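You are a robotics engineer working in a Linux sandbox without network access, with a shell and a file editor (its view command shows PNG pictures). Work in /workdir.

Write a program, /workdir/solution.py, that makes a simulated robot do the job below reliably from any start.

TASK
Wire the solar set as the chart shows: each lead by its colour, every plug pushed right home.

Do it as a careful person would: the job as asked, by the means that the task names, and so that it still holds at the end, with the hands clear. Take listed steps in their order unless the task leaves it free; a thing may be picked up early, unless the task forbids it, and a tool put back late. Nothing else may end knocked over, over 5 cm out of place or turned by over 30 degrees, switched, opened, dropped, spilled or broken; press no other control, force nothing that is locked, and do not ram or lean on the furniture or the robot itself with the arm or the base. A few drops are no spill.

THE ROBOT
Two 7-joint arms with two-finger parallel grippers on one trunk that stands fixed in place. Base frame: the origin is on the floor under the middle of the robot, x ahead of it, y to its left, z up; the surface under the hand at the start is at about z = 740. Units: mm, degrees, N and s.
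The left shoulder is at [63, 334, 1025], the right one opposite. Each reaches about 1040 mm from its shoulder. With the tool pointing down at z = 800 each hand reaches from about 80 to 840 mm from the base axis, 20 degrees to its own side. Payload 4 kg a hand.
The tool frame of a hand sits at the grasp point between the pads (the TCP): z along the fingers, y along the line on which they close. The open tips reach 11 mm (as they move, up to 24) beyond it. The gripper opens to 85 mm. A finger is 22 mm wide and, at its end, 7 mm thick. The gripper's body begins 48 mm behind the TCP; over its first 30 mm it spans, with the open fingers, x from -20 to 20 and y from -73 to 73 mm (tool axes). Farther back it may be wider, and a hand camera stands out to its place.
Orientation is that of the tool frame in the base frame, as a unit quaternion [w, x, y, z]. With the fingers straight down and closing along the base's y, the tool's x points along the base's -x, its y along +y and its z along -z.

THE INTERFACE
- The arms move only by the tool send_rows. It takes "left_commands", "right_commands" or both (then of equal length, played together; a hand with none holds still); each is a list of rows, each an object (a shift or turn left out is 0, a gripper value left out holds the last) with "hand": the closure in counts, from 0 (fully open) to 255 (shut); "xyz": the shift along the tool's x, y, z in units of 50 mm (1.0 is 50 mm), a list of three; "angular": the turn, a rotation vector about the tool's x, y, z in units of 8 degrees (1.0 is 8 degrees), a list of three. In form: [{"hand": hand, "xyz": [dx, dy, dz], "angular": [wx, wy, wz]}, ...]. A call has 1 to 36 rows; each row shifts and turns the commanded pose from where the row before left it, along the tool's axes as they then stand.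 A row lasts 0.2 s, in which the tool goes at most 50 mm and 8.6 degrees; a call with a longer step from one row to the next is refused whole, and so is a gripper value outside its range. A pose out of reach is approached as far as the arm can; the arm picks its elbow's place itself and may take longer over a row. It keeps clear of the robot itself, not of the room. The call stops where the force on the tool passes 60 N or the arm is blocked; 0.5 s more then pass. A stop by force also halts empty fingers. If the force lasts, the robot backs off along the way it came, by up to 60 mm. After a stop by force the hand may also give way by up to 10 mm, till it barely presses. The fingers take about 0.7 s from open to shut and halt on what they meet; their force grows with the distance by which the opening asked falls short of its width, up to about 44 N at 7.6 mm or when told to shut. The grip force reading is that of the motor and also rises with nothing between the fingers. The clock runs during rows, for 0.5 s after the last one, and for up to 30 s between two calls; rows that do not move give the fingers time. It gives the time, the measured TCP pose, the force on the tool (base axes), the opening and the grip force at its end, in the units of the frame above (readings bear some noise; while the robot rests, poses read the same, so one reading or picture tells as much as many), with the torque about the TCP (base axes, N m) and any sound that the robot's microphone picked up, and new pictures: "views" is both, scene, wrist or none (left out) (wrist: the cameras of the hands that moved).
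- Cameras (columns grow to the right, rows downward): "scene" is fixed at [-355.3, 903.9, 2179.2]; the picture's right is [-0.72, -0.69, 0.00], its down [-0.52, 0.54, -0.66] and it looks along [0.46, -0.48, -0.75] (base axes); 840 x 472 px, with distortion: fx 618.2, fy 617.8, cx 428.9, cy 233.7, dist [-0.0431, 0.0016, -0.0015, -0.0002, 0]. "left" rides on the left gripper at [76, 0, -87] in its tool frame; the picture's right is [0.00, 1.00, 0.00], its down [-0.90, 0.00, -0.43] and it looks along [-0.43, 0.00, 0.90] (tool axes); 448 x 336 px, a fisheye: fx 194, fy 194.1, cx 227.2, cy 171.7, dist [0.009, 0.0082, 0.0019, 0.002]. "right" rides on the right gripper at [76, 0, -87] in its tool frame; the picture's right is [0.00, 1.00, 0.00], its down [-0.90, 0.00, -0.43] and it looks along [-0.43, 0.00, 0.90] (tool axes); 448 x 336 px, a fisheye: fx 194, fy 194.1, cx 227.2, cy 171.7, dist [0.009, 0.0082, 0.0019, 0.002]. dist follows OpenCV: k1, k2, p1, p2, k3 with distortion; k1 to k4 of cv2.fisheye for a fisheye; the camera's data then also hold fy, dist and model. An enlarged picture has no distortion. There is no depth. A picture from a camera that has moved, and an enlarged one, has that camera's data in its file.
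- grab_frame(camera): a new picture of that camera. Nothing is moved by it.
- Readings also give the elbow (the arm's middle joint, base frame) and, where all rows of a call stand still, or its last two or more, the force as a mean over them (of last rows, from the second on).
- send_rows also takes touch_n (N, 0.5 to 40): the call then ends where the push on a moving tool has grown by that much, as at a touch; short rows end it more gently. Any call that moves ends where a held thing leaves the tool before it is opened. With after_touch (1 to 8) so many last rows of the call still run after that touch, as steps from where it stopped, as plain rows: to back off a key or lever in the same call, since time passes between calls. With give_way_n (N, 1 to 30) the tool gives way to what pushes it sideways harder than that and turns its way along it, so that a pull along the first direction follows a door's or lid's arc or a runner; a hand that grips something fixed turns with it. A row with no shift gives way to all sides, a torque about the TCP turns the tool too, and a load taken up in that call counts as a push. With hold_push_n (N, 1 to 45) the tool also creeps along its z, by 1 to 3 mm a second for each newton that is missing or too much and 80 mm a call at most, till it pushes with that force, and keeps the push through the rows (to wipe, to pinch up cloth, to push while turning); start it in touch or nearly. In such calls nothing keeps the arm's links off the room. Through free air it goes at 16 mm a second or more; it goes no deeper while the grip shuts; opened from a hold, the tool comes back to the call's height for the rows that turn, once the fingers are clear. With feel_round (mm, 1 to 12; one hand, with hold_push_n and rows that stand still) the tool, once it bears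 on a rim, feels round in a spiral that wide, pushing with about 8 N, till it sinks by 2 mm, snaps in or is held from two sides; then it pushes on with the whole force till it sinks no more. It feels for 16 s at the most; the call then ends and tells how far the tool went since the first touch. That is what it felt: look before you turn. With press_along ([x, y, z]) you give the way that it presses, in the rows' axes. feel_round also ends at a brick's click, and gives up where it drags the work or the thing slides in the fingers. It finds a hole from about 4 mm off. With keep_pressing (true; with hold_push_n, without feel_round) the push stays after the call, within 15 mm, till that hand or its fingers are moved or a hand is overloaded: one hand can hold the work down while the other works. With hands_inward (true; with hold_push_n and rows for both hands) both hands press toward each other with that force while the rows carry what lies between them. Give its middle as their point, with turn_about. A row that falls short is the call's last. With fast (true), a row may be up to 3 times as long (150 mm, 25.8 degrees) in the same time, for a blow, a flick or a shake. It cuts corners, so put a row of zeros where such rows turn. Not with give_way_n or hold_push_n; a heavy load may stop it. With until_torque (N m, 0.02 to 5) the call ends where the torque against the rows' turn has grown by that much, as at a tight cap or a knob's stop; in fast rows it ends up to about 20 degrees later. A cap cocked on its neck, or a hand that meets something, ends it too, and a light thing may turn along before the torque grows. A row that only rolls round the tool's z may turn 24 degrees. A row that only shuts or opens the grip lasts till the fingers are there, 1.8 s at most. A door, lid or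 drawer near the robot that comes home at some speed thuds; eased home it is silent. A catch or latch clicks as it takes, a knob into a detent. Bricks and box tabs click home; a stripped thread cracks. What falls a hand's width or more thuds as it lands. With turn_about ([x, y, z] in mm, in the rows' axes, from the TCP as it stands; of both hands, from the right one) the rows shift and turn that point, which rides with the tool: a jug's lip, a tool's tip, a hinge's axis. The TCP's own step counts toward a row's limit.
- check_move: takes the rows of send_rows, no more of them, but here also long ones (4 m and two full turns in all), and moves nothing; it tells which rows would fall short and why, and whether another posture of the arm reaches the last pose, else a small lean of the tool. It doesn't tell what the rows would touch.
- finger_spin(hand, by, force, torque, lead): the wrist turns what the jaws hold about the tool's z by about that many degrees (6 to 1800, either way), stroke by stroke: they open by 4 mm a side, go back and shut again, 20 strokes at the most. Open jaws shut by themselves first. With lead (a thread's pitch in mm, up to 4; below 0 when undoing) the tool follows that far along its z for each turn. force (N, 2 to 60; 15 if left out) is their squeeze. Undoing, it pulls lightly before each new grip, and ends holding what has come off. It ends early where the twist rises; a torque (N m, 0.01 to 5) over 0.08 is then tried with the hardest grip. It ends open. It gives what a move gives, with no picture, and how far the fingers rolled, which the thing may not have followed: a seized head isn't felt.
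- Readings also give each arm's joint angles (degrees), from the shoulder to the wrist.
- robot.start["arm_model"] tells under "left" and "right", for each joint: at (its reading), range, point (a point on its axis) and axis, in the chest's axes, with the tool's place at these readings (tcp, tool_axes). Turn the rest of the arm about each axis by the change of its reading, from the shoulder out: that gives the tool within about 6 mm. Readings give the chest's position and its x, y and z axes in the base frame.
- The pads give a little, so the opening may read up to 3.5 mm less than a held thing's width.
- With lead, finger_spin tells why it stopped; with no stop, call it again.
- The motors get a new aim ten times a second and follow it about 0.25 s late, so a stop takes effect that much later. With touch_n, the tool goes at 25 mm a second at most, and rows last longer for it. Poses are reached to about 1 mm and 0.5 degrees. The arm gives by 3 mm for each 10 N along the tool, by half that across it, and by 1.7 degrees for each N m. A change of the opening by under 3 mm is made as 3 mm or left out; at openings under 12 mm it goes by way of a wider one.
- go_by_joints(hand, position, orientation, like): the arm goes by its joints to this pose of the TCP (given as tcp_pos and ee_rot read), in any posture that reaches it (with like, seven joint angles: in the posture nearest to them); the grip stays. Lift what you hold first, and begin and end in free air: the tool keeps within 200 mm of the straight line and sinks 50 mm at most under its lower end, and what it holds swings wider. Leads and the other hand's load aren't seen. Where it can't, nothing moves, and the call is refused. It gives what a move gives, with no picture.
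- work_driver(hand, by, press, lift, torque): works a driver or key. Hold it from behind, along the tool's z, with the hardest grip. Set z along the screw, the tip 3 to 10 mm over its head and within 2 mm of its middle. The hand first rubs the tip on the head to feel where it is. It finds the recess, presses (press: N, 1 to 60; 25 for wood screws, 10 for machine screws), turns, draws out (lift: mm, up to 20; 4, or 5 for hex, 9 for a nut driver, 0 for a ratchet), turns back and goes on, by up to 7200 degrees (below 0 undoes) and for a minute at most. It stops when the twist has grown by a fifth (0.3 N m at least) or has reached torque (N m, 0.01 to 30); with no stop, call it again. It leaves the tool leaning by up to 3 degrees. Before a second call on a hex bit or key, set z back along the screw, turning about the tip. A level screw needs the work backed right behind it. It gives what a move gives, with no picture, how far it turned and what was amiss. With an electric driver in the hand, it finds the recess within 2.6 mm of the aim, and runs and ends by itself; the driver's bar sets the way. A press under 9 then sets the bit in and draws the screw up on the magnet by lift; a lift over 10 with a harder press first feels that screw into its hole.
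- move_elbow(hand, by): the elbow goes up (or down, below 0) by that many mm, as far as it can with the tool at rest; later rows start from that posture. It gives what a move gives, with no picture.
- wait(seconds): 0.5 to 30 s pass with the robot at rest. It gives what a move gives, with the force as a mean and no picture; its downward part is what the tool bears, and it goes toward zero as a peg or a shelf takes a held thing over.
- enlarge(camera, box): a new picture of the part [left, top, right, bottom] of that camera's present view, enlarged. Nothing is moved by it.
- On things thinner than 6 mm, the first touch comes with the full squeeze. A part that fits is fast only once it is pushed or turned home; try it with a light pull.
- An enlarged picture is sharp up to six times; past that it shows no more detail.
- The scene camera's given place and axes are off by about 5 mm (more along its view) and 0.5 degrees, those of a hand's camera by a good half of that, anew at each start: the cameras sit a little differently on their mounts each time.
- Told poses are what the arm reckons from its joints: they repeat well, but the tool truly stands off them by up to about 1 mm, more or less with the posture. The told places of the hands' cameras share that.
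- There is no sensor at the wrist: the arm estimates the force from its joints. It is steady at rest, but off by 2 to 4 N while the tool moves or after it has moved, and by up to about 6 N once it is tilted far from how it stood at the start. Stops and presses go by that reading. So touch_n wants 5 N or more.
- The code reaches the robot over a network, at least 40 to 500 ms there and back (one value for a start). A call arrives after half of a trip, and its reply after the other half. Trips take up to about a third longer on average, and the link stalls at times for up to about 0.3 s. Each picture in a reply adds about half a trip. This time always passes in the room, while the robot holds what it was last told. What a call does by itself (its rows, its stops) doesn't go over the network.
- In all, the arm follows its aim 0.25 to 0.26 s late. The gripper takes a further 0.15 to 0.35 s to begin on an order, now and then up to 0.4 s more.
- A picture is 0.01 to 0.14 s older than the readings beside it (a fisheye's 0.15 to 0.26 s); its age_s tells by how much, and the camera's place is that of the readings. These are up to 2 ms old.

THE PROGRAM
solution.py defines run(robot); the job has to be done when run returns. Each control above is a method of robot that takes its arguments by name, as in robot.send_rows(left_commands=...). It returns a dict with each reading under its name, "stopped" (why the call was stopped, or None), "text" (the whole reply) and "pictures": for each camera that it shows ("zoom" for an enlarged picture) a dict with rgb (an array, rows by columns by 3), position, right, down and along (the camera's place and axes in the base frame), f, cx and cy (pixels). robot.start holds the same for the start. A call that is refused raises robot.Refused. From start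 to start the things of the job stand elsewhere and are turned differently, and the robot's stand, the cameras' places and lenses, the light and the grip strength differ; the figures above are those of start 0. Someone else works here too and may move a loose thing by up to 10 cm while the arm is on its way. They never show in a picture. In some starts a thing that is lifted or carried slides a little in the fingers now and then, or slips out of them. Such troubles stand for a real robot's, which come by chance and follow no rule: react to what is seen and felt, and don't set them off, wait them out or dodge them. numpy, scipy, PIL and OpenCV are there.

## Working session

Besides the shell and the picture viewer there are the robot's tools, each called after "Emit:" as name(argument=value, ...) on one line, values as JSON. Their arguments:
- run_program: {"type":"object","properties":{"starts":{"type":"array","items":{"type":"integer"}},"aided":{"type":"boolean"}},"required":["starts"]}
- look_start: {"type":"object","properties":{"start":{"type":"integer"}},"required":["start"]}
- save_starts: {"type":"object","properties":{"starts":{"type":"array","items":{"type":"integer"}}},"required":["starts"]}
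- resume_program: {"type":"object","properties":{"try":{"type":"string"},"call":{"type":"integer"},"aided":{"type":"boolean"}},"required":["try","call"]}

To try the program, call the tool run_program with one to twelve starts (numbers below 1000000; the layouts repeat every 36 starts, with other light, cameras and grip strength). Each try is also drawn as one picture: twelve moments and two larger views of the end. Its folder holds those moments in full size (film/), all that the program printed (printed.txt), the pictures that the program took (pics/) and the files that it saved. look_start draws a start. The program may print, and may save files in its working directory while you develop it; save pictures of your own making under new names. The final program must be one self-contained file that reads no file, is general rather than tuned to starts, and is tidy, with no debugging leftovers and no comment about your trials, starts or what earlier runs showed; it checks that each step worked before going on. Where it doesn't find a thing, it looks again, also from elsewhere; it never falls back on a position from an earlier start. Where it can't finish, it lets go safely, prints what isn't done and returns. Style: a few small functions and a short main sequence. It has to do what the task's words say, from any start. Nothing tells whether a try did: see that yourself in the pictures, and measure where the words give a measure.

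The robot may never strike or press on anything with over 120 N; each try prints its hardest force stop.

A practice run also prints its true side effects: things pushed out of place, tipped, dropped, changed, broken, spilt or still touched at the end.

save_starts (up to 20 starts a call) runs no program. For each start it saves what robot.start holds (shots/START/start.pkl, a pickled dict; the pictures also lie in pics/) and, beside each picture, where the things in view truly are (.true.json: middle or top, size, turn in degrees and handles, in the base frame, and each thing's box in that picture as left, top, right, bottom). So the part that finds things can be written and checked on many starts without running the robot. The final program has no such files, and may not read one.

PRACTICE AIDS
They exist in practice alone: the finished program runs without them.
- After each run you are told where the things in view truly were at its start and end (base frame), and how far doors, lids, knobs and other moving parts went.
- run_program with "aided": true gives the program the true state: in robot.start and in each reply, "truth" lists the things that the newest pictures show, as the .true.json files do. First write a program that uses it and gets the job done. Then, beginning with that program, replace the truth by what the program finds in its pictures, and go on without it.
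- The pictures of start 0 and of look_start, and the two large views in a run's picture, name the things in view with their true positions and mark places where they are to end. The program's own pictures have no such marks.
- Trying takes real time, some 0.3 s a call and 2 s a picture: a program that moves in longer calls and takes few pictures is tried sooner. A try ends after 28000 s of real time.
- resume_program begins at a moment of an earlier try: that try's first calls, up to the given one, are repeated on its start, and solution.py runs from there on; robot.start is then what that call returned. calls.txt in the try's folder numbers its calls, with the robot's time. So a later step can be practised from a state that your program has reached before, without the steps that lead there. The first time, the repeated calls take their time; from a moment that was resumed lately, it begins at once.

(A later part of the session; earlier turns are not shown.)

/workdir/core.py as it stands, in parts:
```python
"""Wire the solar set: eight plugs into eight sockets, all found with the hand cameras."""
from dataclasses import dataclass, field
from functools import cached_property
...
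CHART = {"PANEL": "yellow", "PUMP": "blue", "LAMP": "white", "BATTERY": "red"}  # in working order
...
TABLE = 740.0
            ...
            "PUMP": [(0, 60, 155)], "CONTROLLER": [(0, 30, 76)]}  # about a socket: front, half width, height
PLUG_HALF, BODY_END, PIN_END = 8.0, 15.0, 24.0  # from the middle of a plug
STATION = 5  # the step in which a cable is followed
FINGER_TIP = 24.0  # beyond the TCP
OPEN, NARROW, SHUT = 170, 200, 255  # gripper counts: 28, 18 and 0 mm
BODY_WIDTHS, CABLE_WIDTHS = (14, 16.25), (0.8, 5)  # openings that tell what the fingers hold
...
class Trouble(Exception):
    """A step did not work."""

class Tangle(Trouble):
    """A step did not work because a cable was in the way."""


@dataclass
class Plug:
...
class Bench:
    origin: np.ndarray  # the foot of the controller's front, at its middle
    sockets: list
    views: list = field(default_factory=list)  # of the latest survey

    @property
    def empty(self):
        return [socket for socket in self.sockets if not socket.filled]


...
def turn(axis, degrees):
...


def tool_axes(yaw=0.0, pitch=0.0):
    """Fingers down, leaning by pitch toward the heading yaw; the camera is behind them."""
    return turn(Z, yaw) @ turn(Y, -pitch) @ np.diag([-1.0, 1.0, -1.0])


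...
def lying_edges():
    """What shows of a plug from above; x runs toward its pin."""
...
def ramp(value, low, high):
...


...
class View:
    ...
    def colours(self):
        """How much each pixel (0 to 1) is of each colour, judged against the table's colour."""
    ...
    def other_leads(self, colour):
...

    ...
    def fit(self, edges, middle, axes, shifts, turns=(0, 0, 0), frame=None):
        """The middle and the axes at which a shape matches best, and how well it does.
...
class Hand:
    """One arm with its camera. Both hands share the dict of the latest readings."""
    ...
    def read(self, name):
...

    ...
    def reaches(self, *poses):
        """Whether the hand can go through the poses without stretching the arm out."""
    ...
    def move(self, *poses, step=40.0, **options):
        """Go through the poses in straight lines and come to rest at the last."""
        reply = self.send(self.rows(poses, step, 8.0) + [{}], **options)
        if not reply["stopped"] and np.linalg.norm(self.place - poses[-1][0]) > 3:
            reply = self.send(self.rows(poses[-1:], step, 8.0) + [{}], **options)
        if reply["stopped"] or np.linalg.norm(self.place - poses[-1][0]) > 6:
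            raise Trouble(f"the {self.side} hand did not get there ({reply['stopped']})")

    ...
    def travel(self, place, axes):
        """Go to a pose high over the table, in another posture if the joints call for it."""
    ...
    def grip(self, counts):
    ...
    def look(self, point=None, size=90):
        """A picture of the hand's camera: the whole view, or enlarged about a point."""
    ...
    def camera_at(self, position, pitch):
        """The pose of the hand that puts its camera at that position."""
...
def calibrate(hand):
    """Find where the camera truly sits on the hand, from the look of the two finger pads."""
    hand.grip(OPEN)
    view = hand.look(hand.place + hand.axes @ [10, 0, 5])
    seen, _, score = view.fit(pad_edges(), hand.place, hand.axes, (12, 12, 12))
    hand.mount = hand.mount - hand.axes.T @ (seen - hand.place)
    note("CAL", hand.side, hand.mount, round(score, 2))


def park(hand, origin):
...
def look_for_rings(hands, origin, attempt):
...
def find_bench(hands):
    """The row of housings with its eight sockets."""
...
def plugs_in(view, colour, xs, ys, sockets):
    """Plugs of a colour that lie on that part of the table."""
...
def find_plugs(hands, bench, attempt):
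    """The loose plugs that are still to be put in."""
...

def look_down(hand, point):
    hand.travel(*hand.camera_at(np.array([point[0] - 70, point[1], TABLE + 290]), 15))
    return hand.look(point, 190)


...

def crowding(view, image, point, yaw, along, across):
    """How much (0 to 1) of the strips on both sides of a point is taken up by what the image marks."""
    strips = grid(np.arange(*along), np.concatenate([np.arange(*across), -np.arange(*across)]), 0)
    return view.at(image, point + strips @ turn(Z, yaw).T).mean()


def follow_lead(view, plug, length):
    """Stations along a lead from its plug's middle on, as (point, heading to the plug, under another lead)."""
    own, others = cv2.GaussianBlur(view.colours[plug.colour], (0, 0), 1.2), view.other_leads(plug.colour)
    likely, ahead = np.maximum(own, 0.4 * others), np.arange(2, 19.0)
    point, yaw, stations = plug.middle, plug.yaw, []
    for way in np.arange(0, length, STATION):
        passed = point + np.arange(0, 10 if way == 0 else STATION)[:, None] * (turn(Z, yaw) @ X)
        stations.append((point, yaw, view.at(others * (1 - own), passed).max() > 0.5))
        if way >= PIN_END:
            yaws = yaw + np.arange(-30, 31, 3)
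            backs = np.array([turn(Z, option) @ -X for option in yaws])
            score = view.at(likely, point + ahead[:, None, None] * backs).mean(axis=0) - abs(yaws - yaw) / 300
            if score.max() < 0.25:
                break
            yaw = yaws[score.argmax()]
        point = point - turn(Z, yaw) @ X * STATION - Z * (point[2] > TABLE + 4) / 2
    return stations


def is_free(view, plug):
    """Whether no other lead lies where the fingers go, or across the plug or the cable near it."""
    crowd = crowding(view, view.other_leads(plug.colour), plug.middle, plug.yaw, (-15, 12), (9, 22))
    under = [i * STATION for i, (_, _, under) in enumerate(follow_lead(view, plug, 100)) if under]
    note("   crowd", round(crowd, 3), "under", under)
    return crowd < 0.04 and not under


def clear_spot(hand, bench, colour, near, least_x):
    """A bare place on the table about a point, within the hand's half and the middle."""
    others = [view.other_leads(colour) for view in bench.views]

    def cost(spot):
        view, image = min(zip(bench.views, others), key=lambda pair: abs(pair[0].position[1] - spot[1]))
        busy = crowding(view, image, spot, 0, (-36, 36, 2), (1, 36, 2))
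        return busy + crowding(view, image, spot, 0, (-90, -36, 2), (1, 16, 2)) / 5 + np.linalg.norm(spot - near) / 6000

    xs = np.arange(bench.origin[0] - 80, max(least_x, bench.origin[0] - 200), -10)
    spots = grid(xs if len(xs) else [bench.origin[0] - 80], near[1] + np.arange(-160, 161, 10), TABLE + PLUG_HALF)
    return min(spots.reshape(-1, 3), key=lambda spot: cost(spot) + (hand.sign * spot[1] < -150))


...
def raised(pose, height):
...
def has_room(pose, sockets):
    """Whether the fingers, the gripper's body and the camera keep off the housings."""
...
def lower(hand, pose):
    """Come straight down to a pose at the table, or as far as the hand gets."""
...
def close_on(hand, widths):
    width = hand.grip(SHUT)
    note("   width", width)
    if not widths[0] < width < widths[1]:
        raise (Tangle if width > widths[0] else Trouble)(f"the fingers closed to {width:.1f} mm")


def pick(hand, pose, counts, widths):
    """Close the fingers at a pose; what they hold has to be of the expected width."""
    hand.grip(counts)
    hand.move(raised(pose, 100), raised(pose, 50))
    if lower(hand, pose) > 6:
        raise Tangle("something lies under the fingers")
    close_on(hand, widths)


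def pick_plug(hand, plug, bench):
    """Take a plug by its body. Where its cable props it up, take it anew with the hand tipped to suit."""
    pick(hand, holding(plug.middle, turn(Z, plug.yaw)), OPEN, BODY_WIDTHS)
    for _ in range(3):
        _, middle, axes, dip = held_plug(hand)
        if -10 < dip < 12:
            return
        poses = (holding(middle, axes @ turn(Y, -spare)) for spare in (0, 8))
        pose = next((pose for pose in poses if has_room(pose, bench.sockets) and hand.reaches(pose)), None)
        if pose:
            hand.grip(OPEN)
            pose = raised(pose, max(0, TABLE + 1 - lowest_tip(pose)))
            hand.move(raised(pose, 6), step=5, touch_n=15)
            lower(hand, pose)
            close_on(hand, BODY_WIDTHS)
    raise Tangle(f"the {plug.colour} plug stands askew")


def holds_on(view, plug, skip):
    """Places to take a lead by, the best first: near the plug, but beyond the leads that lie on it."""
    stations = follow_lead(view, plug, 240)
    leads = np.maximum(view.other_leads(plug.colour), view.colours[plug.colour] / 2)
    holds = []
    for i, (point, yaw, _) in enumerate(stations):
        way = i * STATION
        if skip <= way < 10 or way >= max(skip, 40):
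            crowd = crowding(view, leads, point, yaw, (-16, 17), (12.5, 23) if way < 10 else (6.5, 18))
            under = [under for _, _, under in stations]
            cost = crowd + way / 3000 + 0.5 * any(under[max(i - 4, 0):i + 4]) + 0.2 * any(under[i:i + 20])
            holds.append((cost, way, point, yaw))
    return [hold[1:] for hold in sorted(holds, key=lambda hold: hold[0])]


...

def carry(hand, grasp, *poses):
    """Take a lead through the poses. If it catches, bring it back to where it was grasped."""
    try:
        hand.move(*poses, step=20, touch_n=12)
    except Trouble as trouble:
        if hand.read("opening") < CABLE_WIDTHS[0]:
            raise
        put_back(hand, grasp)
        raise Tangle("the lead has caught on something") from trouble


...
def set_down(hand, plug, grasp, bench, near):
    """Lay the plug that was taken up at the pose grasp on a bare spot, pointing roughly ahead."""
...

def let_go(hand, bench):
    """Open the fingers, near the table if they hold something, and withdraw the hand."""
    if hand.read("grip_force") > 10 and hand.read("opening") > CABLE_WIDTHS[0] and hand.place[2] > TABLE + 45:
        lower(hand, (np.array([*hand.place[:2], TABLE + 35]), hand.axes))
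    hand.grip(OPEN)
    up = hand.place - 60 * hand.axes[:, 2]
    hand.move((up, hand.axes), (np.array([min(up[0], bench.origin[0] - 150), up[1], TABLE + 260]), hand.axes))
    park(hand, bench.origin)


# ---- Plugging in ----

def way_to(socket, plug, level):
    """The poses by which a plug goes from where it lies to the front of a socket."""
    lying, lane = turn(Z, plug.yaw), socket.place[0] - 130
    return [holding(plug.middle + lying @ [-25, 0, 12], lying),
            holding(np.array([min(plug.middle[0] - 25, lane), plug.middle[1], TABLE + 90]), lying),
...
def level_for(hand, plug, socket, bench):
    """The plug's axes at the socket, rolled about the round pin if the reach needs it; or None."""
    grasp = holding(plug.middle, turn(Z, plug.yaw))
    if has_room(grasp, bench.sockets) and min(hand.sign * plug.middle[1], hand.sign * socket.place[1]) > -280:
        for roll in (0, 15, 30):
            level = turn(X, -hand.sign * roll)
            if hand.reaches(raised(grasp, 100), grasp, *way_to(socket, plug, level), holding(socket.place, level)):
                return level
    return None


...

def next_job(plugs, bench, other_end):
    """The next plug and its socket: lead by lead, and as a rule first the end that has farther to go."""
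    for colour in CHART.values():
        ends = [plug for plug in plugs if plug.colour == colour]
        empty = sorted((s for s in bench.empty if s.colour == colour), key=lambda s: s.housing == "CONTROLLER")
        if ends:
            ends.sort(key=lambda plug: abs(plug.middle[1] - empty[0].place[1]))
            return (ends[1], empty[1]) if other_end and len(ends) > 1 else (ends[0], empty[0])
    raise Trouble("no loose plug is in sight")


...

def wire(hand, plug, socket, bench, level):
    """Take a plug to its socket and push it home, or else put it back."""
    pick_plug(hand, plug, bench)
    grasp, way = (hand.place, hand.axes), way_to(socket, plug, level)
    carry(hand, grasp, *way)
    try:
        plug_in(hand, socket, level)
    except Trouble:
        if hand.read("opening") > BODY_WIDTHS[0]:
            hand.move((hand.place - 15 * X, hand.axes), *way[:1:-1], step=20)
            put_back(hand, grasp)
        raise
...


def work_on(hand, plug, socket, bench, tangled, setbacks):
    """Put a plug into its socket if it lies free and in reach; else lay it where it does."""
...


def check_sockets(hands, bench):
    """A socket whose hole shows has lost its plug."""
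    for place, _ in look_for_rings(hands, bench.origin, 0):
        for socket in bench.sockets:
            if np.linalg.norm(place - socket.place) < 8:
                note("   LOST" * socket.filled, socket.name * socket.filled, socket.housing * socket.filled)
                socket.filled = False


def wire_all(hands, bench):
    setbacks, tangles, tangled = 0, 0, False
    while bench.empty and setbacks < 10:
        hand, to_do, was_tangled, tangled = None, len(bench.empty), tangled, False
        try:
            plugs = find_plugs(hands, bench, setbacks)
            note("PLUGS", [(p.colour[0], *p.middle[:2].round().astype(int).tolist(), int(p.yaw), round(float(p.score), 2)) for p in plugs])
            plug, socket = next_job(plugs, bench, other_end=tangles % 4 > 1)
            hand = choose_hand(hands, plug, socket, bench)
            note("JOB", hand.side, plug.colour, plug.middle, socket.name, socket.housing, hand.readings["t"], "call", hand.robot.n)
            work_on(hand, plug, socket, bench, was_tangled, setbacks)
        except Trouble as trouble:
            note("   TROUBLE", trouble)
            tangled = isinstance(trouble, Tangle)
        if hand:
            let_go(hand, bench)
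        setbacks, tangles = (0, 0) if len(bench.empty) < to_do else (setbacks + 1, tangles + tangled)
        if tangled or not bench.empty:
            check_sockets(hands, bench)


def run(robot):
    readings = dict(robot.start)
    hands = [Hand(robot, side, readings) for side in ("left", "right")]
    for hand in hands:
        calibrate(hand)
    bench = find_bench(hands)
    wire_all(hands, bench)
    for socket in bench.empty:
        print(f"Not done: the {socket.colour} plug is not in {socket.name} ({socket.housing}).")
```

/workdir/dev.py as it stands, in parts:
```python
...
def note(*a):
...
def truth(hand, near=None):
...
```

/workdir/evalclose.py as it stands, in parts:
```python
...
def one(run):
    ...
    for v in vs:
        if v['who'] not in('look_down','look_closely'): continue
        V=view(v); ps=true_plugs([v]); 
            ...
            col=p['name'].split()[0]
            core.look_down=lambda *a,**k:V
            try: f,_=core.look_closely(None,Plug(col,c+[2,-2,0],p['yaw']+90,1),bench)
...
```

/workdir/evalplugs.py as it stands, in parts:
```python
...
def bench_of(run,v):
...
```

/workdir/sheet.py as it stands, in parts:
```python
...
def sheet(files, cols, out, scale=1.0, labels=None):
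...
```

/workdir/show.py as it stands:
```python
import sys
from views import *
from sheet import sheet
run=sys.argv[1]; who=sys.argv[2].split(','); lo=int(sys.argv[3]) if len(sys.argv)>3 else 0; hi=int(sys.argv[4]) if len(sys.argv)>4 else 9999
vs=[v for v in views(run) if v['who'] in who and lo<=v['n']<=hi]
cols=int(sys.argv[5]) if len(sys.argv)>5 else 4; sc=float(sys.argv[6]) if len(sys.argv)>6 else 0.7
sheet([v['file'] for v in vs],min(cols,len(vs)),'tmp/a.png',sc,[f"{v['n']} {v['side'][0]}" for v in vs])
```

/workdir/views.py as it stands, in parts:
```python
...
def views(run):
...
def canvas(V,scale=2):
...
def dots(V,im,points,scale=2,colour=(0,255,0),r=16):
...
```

View /workdir/tmp/a.png

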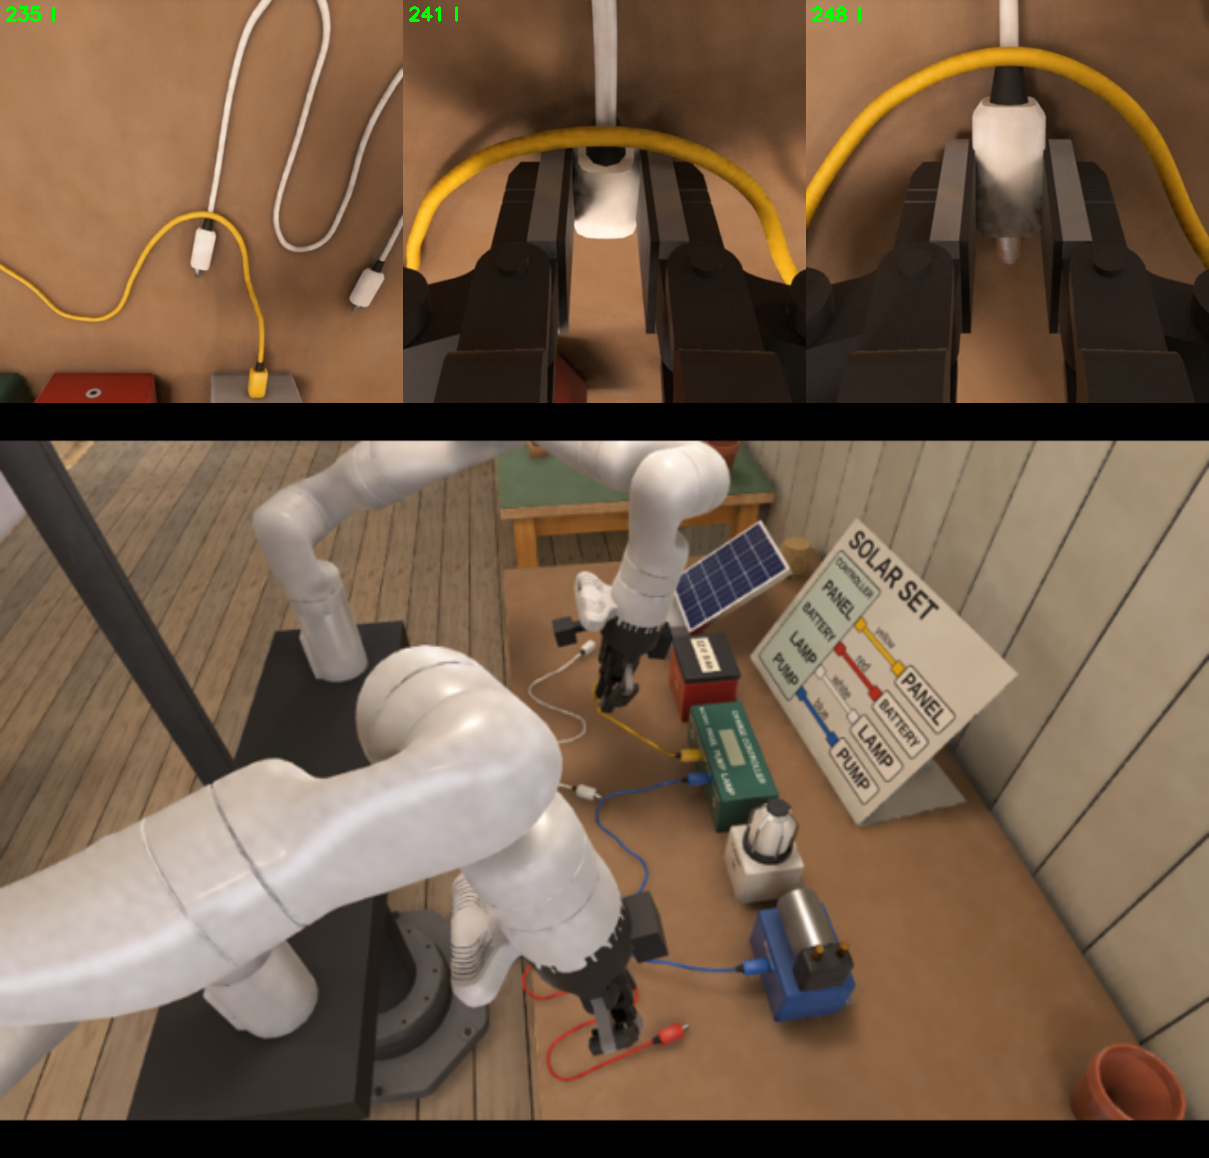

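```bash
cd /workdir && cp core.py tmp/core_v2b.py && python - <<'E'
s=open('core.py').read()
def between(a,b,new):
    global s
    i=s.index(a); j=s.index(b,i) if b else len(s)
    s=s[:i]+new+s[j:]
def rep(a,b):
    global s
    assert s.count(a)==1,a
    s=s.replace(a,b)

rep('''class Tangle(Trouble):
    """A step did not work because a cable was in the way."""


''','')
rep('PLUG_HALF, BODY_END, PIN_END = 8.0, 15.0, 24.0','PLUG_HALF, PIN_END = 8.0, 24.0')
rep('''    views: list = field(default_factory=list)  # of the latest survey
''','''    views: list = field(default_factory=list)  # of the latest survey
    tried: list = field(default_factory=list)  # where the fingers have lately closed in vain
''')
between('def look_down(','def crowding(','''def looks_at(hand, point, size):
    """Pictures of a point from above: from straight before it, then from either side."""
    for side in (0, 110, -110):
        with suppress(Trouble):
            hand.travel(*hand.camera_at(np.array([point[0] - 70, point[1] + hand.sign * side, TABLE + 290]), 15))
            yield hand.look(point, size)


def look_closely(hand, plug, bench):
    """The plug again, from close by, and the picture that shows it best."""
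    found, (x, y, _) = [], plug.middle
    for view in looks_at(hand, plug.middle - 15 * heading(plug.yaw), 190):
        found += [(near.score - np.linalg.norm(near.middle - plug.middle) / 50, near, view)
                  for near in plugs_in(view, plug.colour, (x - 40, x + 40), (y - 40, y + 40), bench.sockets)]
        if any(score > 0.95 for score, _, _ in found):
            break
    if not found:
        raise Trouble(f"the {plug.colour} plug is not where it was")
    _, best, view = max(found, key=lambda entry: entry[0])
    middle, axes, score = view.fit(lying_edges(), best.middle, turn(Z, best.yaw), (6, 6, 0), (0, 0, 30), np.eye(3))
    return Plug(plug.colour, middle, np.degrees(np.arctan2(axes[1, 0], axes[0, 0])), score), view


''')
rep('''def tool_axes(''','''def heading(yaw):
    return turn(Z, yaw) @ X


def tool_axes(''')
rep('from dataclasses','from contextlib import suppress\nfrom dataclasses')
rep('[:, None] * (turn(Z, yaw) @ X)','[:, None] * heading(yaw)')
rep('np.array([turn(Z, option) @ -X for option in yaws])','np.array([-heading(option) for option in yaws])')
rep('point - turn(Z, yaw) @ X * STATION','point - STATION * heading(yaw)')
between('def is_free(','def clear_spot(','''def is_free(view, plug):
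    """Whether no other lead lies where the fingers go, or across the plug or the cable near it."""
    crowd = crowding(view, view.other_leads(plug.colour), plug.middle, plug.yaw, (-15, 12), (9, 22))
    under = [under for _, _, under in follow_lead(view, plug, 100)]
    note("   crowd", round(crowd, 3), "under", [i * STATION for i, u in enumerate(under) if u], len(under))
    return crowd < 0.04 and len(under) > 8 and not any(under)


''')
rep('''raise (Tangle if width > widths[0] else Trouble)(f"the''','''raise Trouble(f"the''')
s=s.replace('raise Tangle(','raise Trouble(')
between('def holds_on(','def carry(','''def holds_on(view, plug, tried):
    """Places to take a lead by, the best first: near the plug, but beyond the leads that lie on it."""
    points, yaws, under = zip(*follow_lead(view, plug, 320))
    others = view.other_leads(plug.colour)
    leads = np.maximum(others, view.colours[plug.colour] / 2)
    holds = []
    for i, (point, yaw) in enumerate(zip(points, yaws)):
        way = i * STATION
        if not 10 <= way < 40:
            half = 12.5 if way < 10 else 6.5
            cost = (crowding(view, leads, point, yaw, (-16, 17), (half, half + 11))
                    + crowding(view, others, point, yaw, (-16, 17), (0.5, half))
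                    + 0.5 * any(under[max(i - 4, 0):i + 4]) + 0.2 * any(under[i:i + 20]) + way / 3000
                    + sum(ramp(np.linalg.norm((point - place)[:2]), 60, 0) / 2 for place in tried))
            holds.append((cost, way, point, yaw))
    return [hold[1:] for hold in sorted(holds, key=lambda hold: hold[0])]


def drawn_back(point, yaw, way, bench):
    """Where a hold goes to draw out the cable before it; a long draw keeps over the table."""
    length, back = way + 30, -heading(yaw)
    ahead, behind = bench.origin[0] - point[0] - [70, 240]
    x = np.clip(length * back[0], min(behind, 0) if way > LONG_HOLD else -length, max(ahead, 0))
    return np.array([point[0] + x, point[1] + np.copysign(np.sqrt(length ** 2 - x ** 2), back[1]), TABLE + 70])


def pull_out(hand, plug, bench, near):
    """Take a lead where the fingers have room, draw its plug out from under the others and lay it down."""
    for view in looks_at(hand, plug.middle - 70 * heading(plug.yaw), 260):
        for (way, point, yaw), flip in product(holds_on(view, plug, bench.tried)[:8], (0, 180)):
            grasp = np.array([*point[:2], TABLE + FINGER_TIP + 0.5]), tool_axes(yaw + flip)
            drawn = drawn_back(point, yaw, way, bench), grasp[1]
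            if has_room(grasp, bench.sockets) and hand.reaches(raised(grasp, 100), grasp, drawn):
                note("   pull", point, round(yaw), flip, "way", way, "to", drawn[0])
                bench.tried.append(point)
                pick(hand, grasp, *((OPEN, BODY_WIDTHS) if way < 10 else (NARROW, CABLE_WIDTHS)))
                if way > LONG_HOLD:
                    carry(hand, grasp, drawn)
                    lower(hand, raised(drawn, -40))
                else:
                    carry(hand, grasp, drawn, raised(drawn, 45 + way / 2))
                    set_down(hand, plug, grasp, bench, near)
                return
    raise Trouble(f"the {hand.side} hand finds no hold on the {plug.colour} lead")


''')
rep('''STATION = 5  # the step in which a cable is followed
''','''STATION = 5  # the step in which a cable is followed
LONG_HOLD = 130  # a plug that is farther from the fingers is dragged, not lifted
''')
between('def let_go(','# ---- Plugging in','''def let_go(hand, bench):
    """Open the fingers, near the table if they hold something, and withdraw the hand."""
    if hand.read("grip_force") > 10 and hand.read("opening") > CABLE_WIDTHS[0] and hand.place[2] > TABLE + 70:
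        lower(hand, (np.array([*hand.place[:2], TABLE + 35]), hand.axes))
    place, axes = hand.place, hand.axes
    clear = np.array([min(place[0], bench.origin[0] - 150), place[1], TABLE + 260]), axes
    for counts, way in ((OPEN, -axes[:, 2]), (OPEN, Z), (NARROW, -axes[:, 2])):
        hand.grip(counts)
        with suppress(Trouble):
            hand.move((place + 60 * way, axes), clear)
            return park(hand, bench.origin)
        hand.move((place + 10 * Z, axes), step=20)
    raise Trouble(f"the {hand.side} hand is caught")


''')
between('def next_job(','def wire(','''def next_job(plugs, bench, skip):
    """The next plug and its socket: lead by lead, and first the end that has farther to go."""
    jobs = []
    for colour in CHART.values():
        empty = sorted((s for s in bench.empty if s.colour == colour), key=lambda s: s.housing == "CONTROLLER")
        ends = [plug for plug in plugs if plug.colour == colour]
        jobs += zip(sorted(ends, key=lambda plug: abs(plug.middle[1] - empty[0].place[1])), empty)
    if not jobs:
        raise Trouble("no loose plug is in sight")
    return jobs[skip % len(jobs)]


def choose_hand(hands, plug, socket, bench, failed):
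    """The nearer hand that can do the whole move, or else the one nearer to the plug; they take turns at failures."""
    near = [hand for hand in hands if hand.sign * plug.middle[1] > -CROSSING]
    near = [hand for hand in near if hand is not failed] or near
    ranked = sorted(near, key=lambda hand: -hand.sign * (plug.middle[1] + socket.place[1]))
    able = (hand for hand in ranked if level_for(hand, plug, socket, bench) is not None)
    return next(able, max(near, key=lambda hand: hand.sign * plug.middle[1]))


''')
rep('hand.sign * socket.place[1]) > -280:','hand.sign * socket.place[1]) > -CROSSING:')
rep('''FINGER_TIP = 24.0''','''CROSSING = 280  # how far a hand works on the other's side
FINGER_TIP = 24.0''')
rep('''    pick_plug(hand, plug, bench)
    grasp, way''','''    bench.tried.append(plug.middle)
    pick_plug(hand, plug, bench)
    grasp, way''')
between('def work_on(','def check_sockets(','''def work_on(hand, plug, socket, bench, insist):
    """Put a plug into its socket if it lies free and in reach; else lay it where it does."""
    plug, view = look_closely(hand, plug, bench)
    level = level_for(hand, plug, socket, bench)
    note("   close", plug.middle, round(plug.yaw), round(plug.score, 2), "level", level is not None and round(level[2, 1], 2), truth(hand, plug.middle))
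    untried = all(np.linalg.norm(plug.middle - place) > 25 for place in bench.tried)
    if level is not None and (insist or untried and is_free(view, plug)):
        wire(hand, plug, socket, bench, level)
    else:
        across = np.clip(plug.middle[1], socket.place[1] - 200, socket.place[1] + 200)
        pull_out(hand, plug, bench, np.array([bench.origin[0] - 130, np.clip(across, -100, 100), TABLE]))
    hand.grip(OPEN)
    bench.tried.clear()


''')
rep('''        raise
    hand.grip(OPEN)
''','''        raise
''')
between('def check_sockets(',None,'''def check_sockets(hands, bench):
    """A socket whose hole shows has lost its plug."""
    for place, _ in look_for_rings(hands, bench.origin, 0):
        for socket in bench.sockets:
            if socket.filled and np.linalg.norm(place - socket.place) < 8:
                note("   LOST", socket.name, socket.housing)
                socket.filled = False


def wire_all(hands, bench):
    """Work on one plug at a time, each time from a fresh survey, and vary the means while no socket gets filled."""
    idle, failed = 0, None
    for _ in range(50):
        hand, to_do = None, len(bench.empty)
        try:
            plugs = find_plugs(hands, bench, idle)
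            note("PLUGS", [(p.colour[0], *p.middle[:2].round().astype(int).tolist(), int(p.yaw), round(float(p.score), 2)) for p in plugs])
            plug, socket = next_job(plugs, bench, skip=idle // 6)
            hand = choose_hand(hands, plug, socket, bench, failed)
            note("JOB", hand.side, plug.colour, plug.middle, socket.name, socket.housing, hand.readings["t"], "call", hand.robot.n)
            work_on(hand, plug, socket, bench, insist=idle % 6 > 3)
            failed = None
        except Trouble as trouble:
            note("   TROUBLE", trouble)
            failed = hand
        if hand:
            let_go(hand, bench)
        idle = 0 if len(bench.empty) < to_do else idle + 1
        if failed or not bench.empty:
            check_sockets(hands, bench)
        if not bench.empty or idle >= 18:
            return


def run(robot):
    readings, bench = dict(robot.start), None
    hands = [Hand(robot, side, readings) for side in ("left", "right")]
    try:
        for hand in hands:
            calibrate(hand)
        bench = find_bench(hands)
        wire_all(hands, bench)
    except (Trouble, robot.Refused) as trouble:
        note("   GAVE UP", trouble)
        print(f"Stopped: {trouble}.")
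        for hand in hands:
            hand.grip(OPEN)
    if bench is None:
        print("Not done: no plug is in.")
    for socket in bench.empty if bench else []:
        print(f"Not done: the {socket.colour} plug is not in the {socket.name} socket of the {socket.housing}.")
''')
open('core.py','w').write(s)
E
cat tmp/t15.py
```

```text
import sys,time,glob; sys.path.insert(0,'/workdir')
from views import *
from sheet import sheet
ims=[];ls=[]
runs=[r.split('/')[1] for p in sys.argv[1:] for r in sorted(glob.glob(f'runs/{p}*'))]
for run in runs:
    for v in views(run):
        if v['who']!='look_closely': continue
        V=view(v); c=V.position+[70,0,-282]
        t=min([t for t in things(v) if t['name'].endswith('plug')],key=lambda t:np.linalg.norm(t['centre']-c))
        col=t['name'].split()[0]
        p=Plug(col,np.array([*t['centre'][:2],748.]),t['yaw']+90,1)
        st=follow_lead(V,p,240); free=is_free(V,p)
        if free and V.at(V.other_leads(col),p.middle+grid(np.arange(-60,30),np.arange(-40,40),0)).mean()<0.005: continue
        im=canvas(V,1)
        for q,_,u in st: dots(V,im,[q],1,(255,0,255) if u else (0,255,0),40 if u else 16)
        h=holds_on(V,p,0)
        if h and not free: dots(V,im,[h[0][1]],1,(0,0,0),70)
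        ims.append(im); ls.append(f"{run[-1]}:{v['n']} {'free' if free else 'PULL'}")
print(len(ims)); sheet(ims[:30],6,'tmp/a.png',0.62,ls)
```

```bash
cd /workdir && cat > tmp/t22.py <<'E'
import sys,glob,re
from views import *
from evalplugs import bench_of
from sheet import sheet
ims=[];ls=[]
runs=[r.split('/')[1] for p in sys.argv[1:] for r in sorted(glob.glob(f'runs/{p}*'))]
for run in runs:
    vs=views(run); bench=bench_of(run,None); last=None
    for j in open(f'runs/{run}/log.txt').read().split('JOB')[1:]:
        m=re.search(r'pull \[(.*?)\] (\S+) \d+ way (\d+)',j)
        if not m: continue
        n=int(re.search(r'call (\d+)',j)[1]); col=j.split()[1]
        c=re.search(r'close \[(.*?)\] (\S+)',j); p=Plug(col,np.array(c[1].split(),float),float(c[2]),1)
        if last is not None and np.linalg.norm(last-p.middle)<10: continue
        last=p.middle
        v=[v for v in vs if v['n']>n and v['who'] in('look_down','looks_at')][1]; V=view(v)
        h=holds_on(V,p,[])[0]
        if abs(h[0]-int(m[3]))<=15: continue
        im=canvas(V,1)
        for q,_,u in follow_lead(V,p,320): dots(V,im,[q],1,(255,0,255) if u else (0,255,0),30 if u else 16)
        dots(V,im,[h[1]],1,(0,0,0),80); dots(V,im,[np.array(m[1].split(),float)],1,(0,0,255),60)
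        d=drawn_back(h[1],h[2],h[0],bench); d[2]=744; dots(V,im,np.linspace(h[1],d,12),1,(0,0,0),24)
        ims.append(im); ls.append(f"{run[9:]}:{v['n']} {m[3]}->{h[0]}")
print(len(ims)); sheet(ims[:30],min(4,len(ims)),'tmp/a.png',0.9,ls)
E
python tmp/t22.py 019
```

```text
2
```

View /workdir/tmp/a.png

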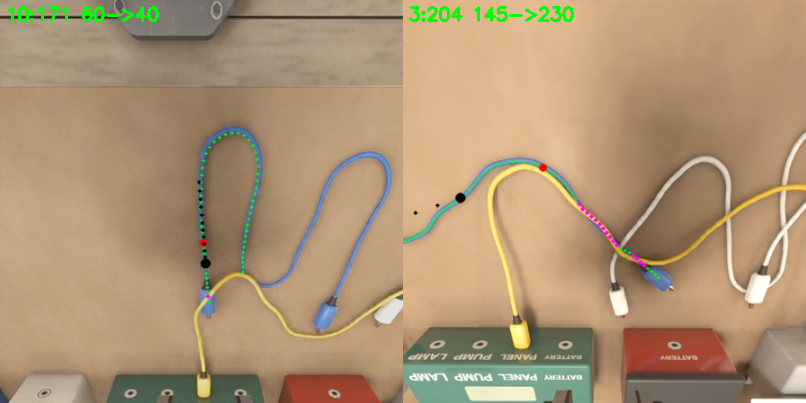

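```bash
cd /workdir && python show.py 019_start10 look_down,held_plug 120 172 4 0.9; grep -n -A8 "call 120" runs/019_start10/log.txt | cut -c1-200; sed -n 124,140p runs/019_start10/calls.txt
```

```text
34:JOB right blue [536.   74.3 748. ] PUMP PUMP 221.4 call 120
35-   close [537.1  76.9 748. ] 3 0.63 level 0.0 | true [538.  77. 748.] yaw 4 tilt 90
36-   crowd 0.018 under []
37-   lower [-0.5  0.  -0.5] None
38-   width 15.6
39-   held [ 0.8  0.2 -0.7] dip 0.1 0.56 at [537.5  77.1 747.2] | true [538.  77. 748.] yaw 3 tilt 90
40-   STOP 130 stopped in row 10 (right hand): the force on the tool changed by as much as was asked; the commanded pose now lies on the row's line, as far along as the tool got [-0.9, 0.4, -1.5] [4.4
41-   lower [0.9 0.9 0.5] None
42-   TROUBLE the lead has caught on something
124 227.1 s check_move
125 228.3 s send_rows
126 230.3 s send_rows
127 234.0 s send_rows
128 235.8 s send_rows
129 236.2 s enlarge
130 244.7 s send_rows
131 248.5 s send_rows
132 253.7 s send_rows
133 255.8 s send_rows
134 258.2 s send_rows
135 263.6 s go_by_joints
136 263.9 s check_move
137 265.7 s send_rows
138 266.1 s enlarge
139 266.6 s check_move
140 269.0 s send_rows
```

View /workdir/tmp/a.png

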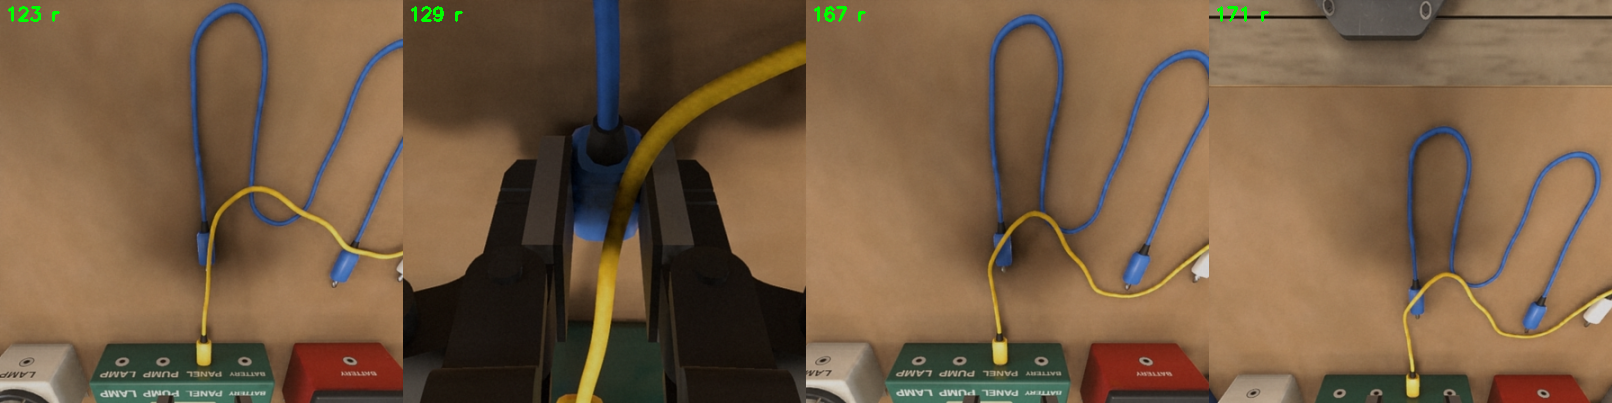

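```bash
cd /workdir && python - <<'E'
s=open('core.py').read()
s=s.replace("plug.yaw, (-15, 12), (9, 22))","plug.yaw, (-15, 12), (0.5, 22))").replace("crowd < 0.04 and","crowd < 0.03 and")
open('core.py','w').write(s)
s=open('evalclose.py').read()
s=s.replace("('look_down','look_closely')","('look_down','look_closely','looks_at')").replace("core.look_down=lambda *a,**k:V","core.looks_at=lambda *a,**k:[V]")
open('evalclose.py','w').write(s)
E
python evalclose.py 019_start1 | tail -3; cat core.py dev.py > solution.py; python -m pyflakes core.py 2>&1 | grep -v "note\|truth"; python -c "import solution"; cp core.py tmp/core_v3.py
```

```text
MISS 019_start1 315 blue [564. -20. 748.] 90 0
POS 019_start11 169 yellow [441. 108. 755.] 53 3 11.1 0.5
96 ok; score percentiles [0.48, 0.51, 0.54, 0.58, 0.61]
python3.13: No module named pyflakes
```

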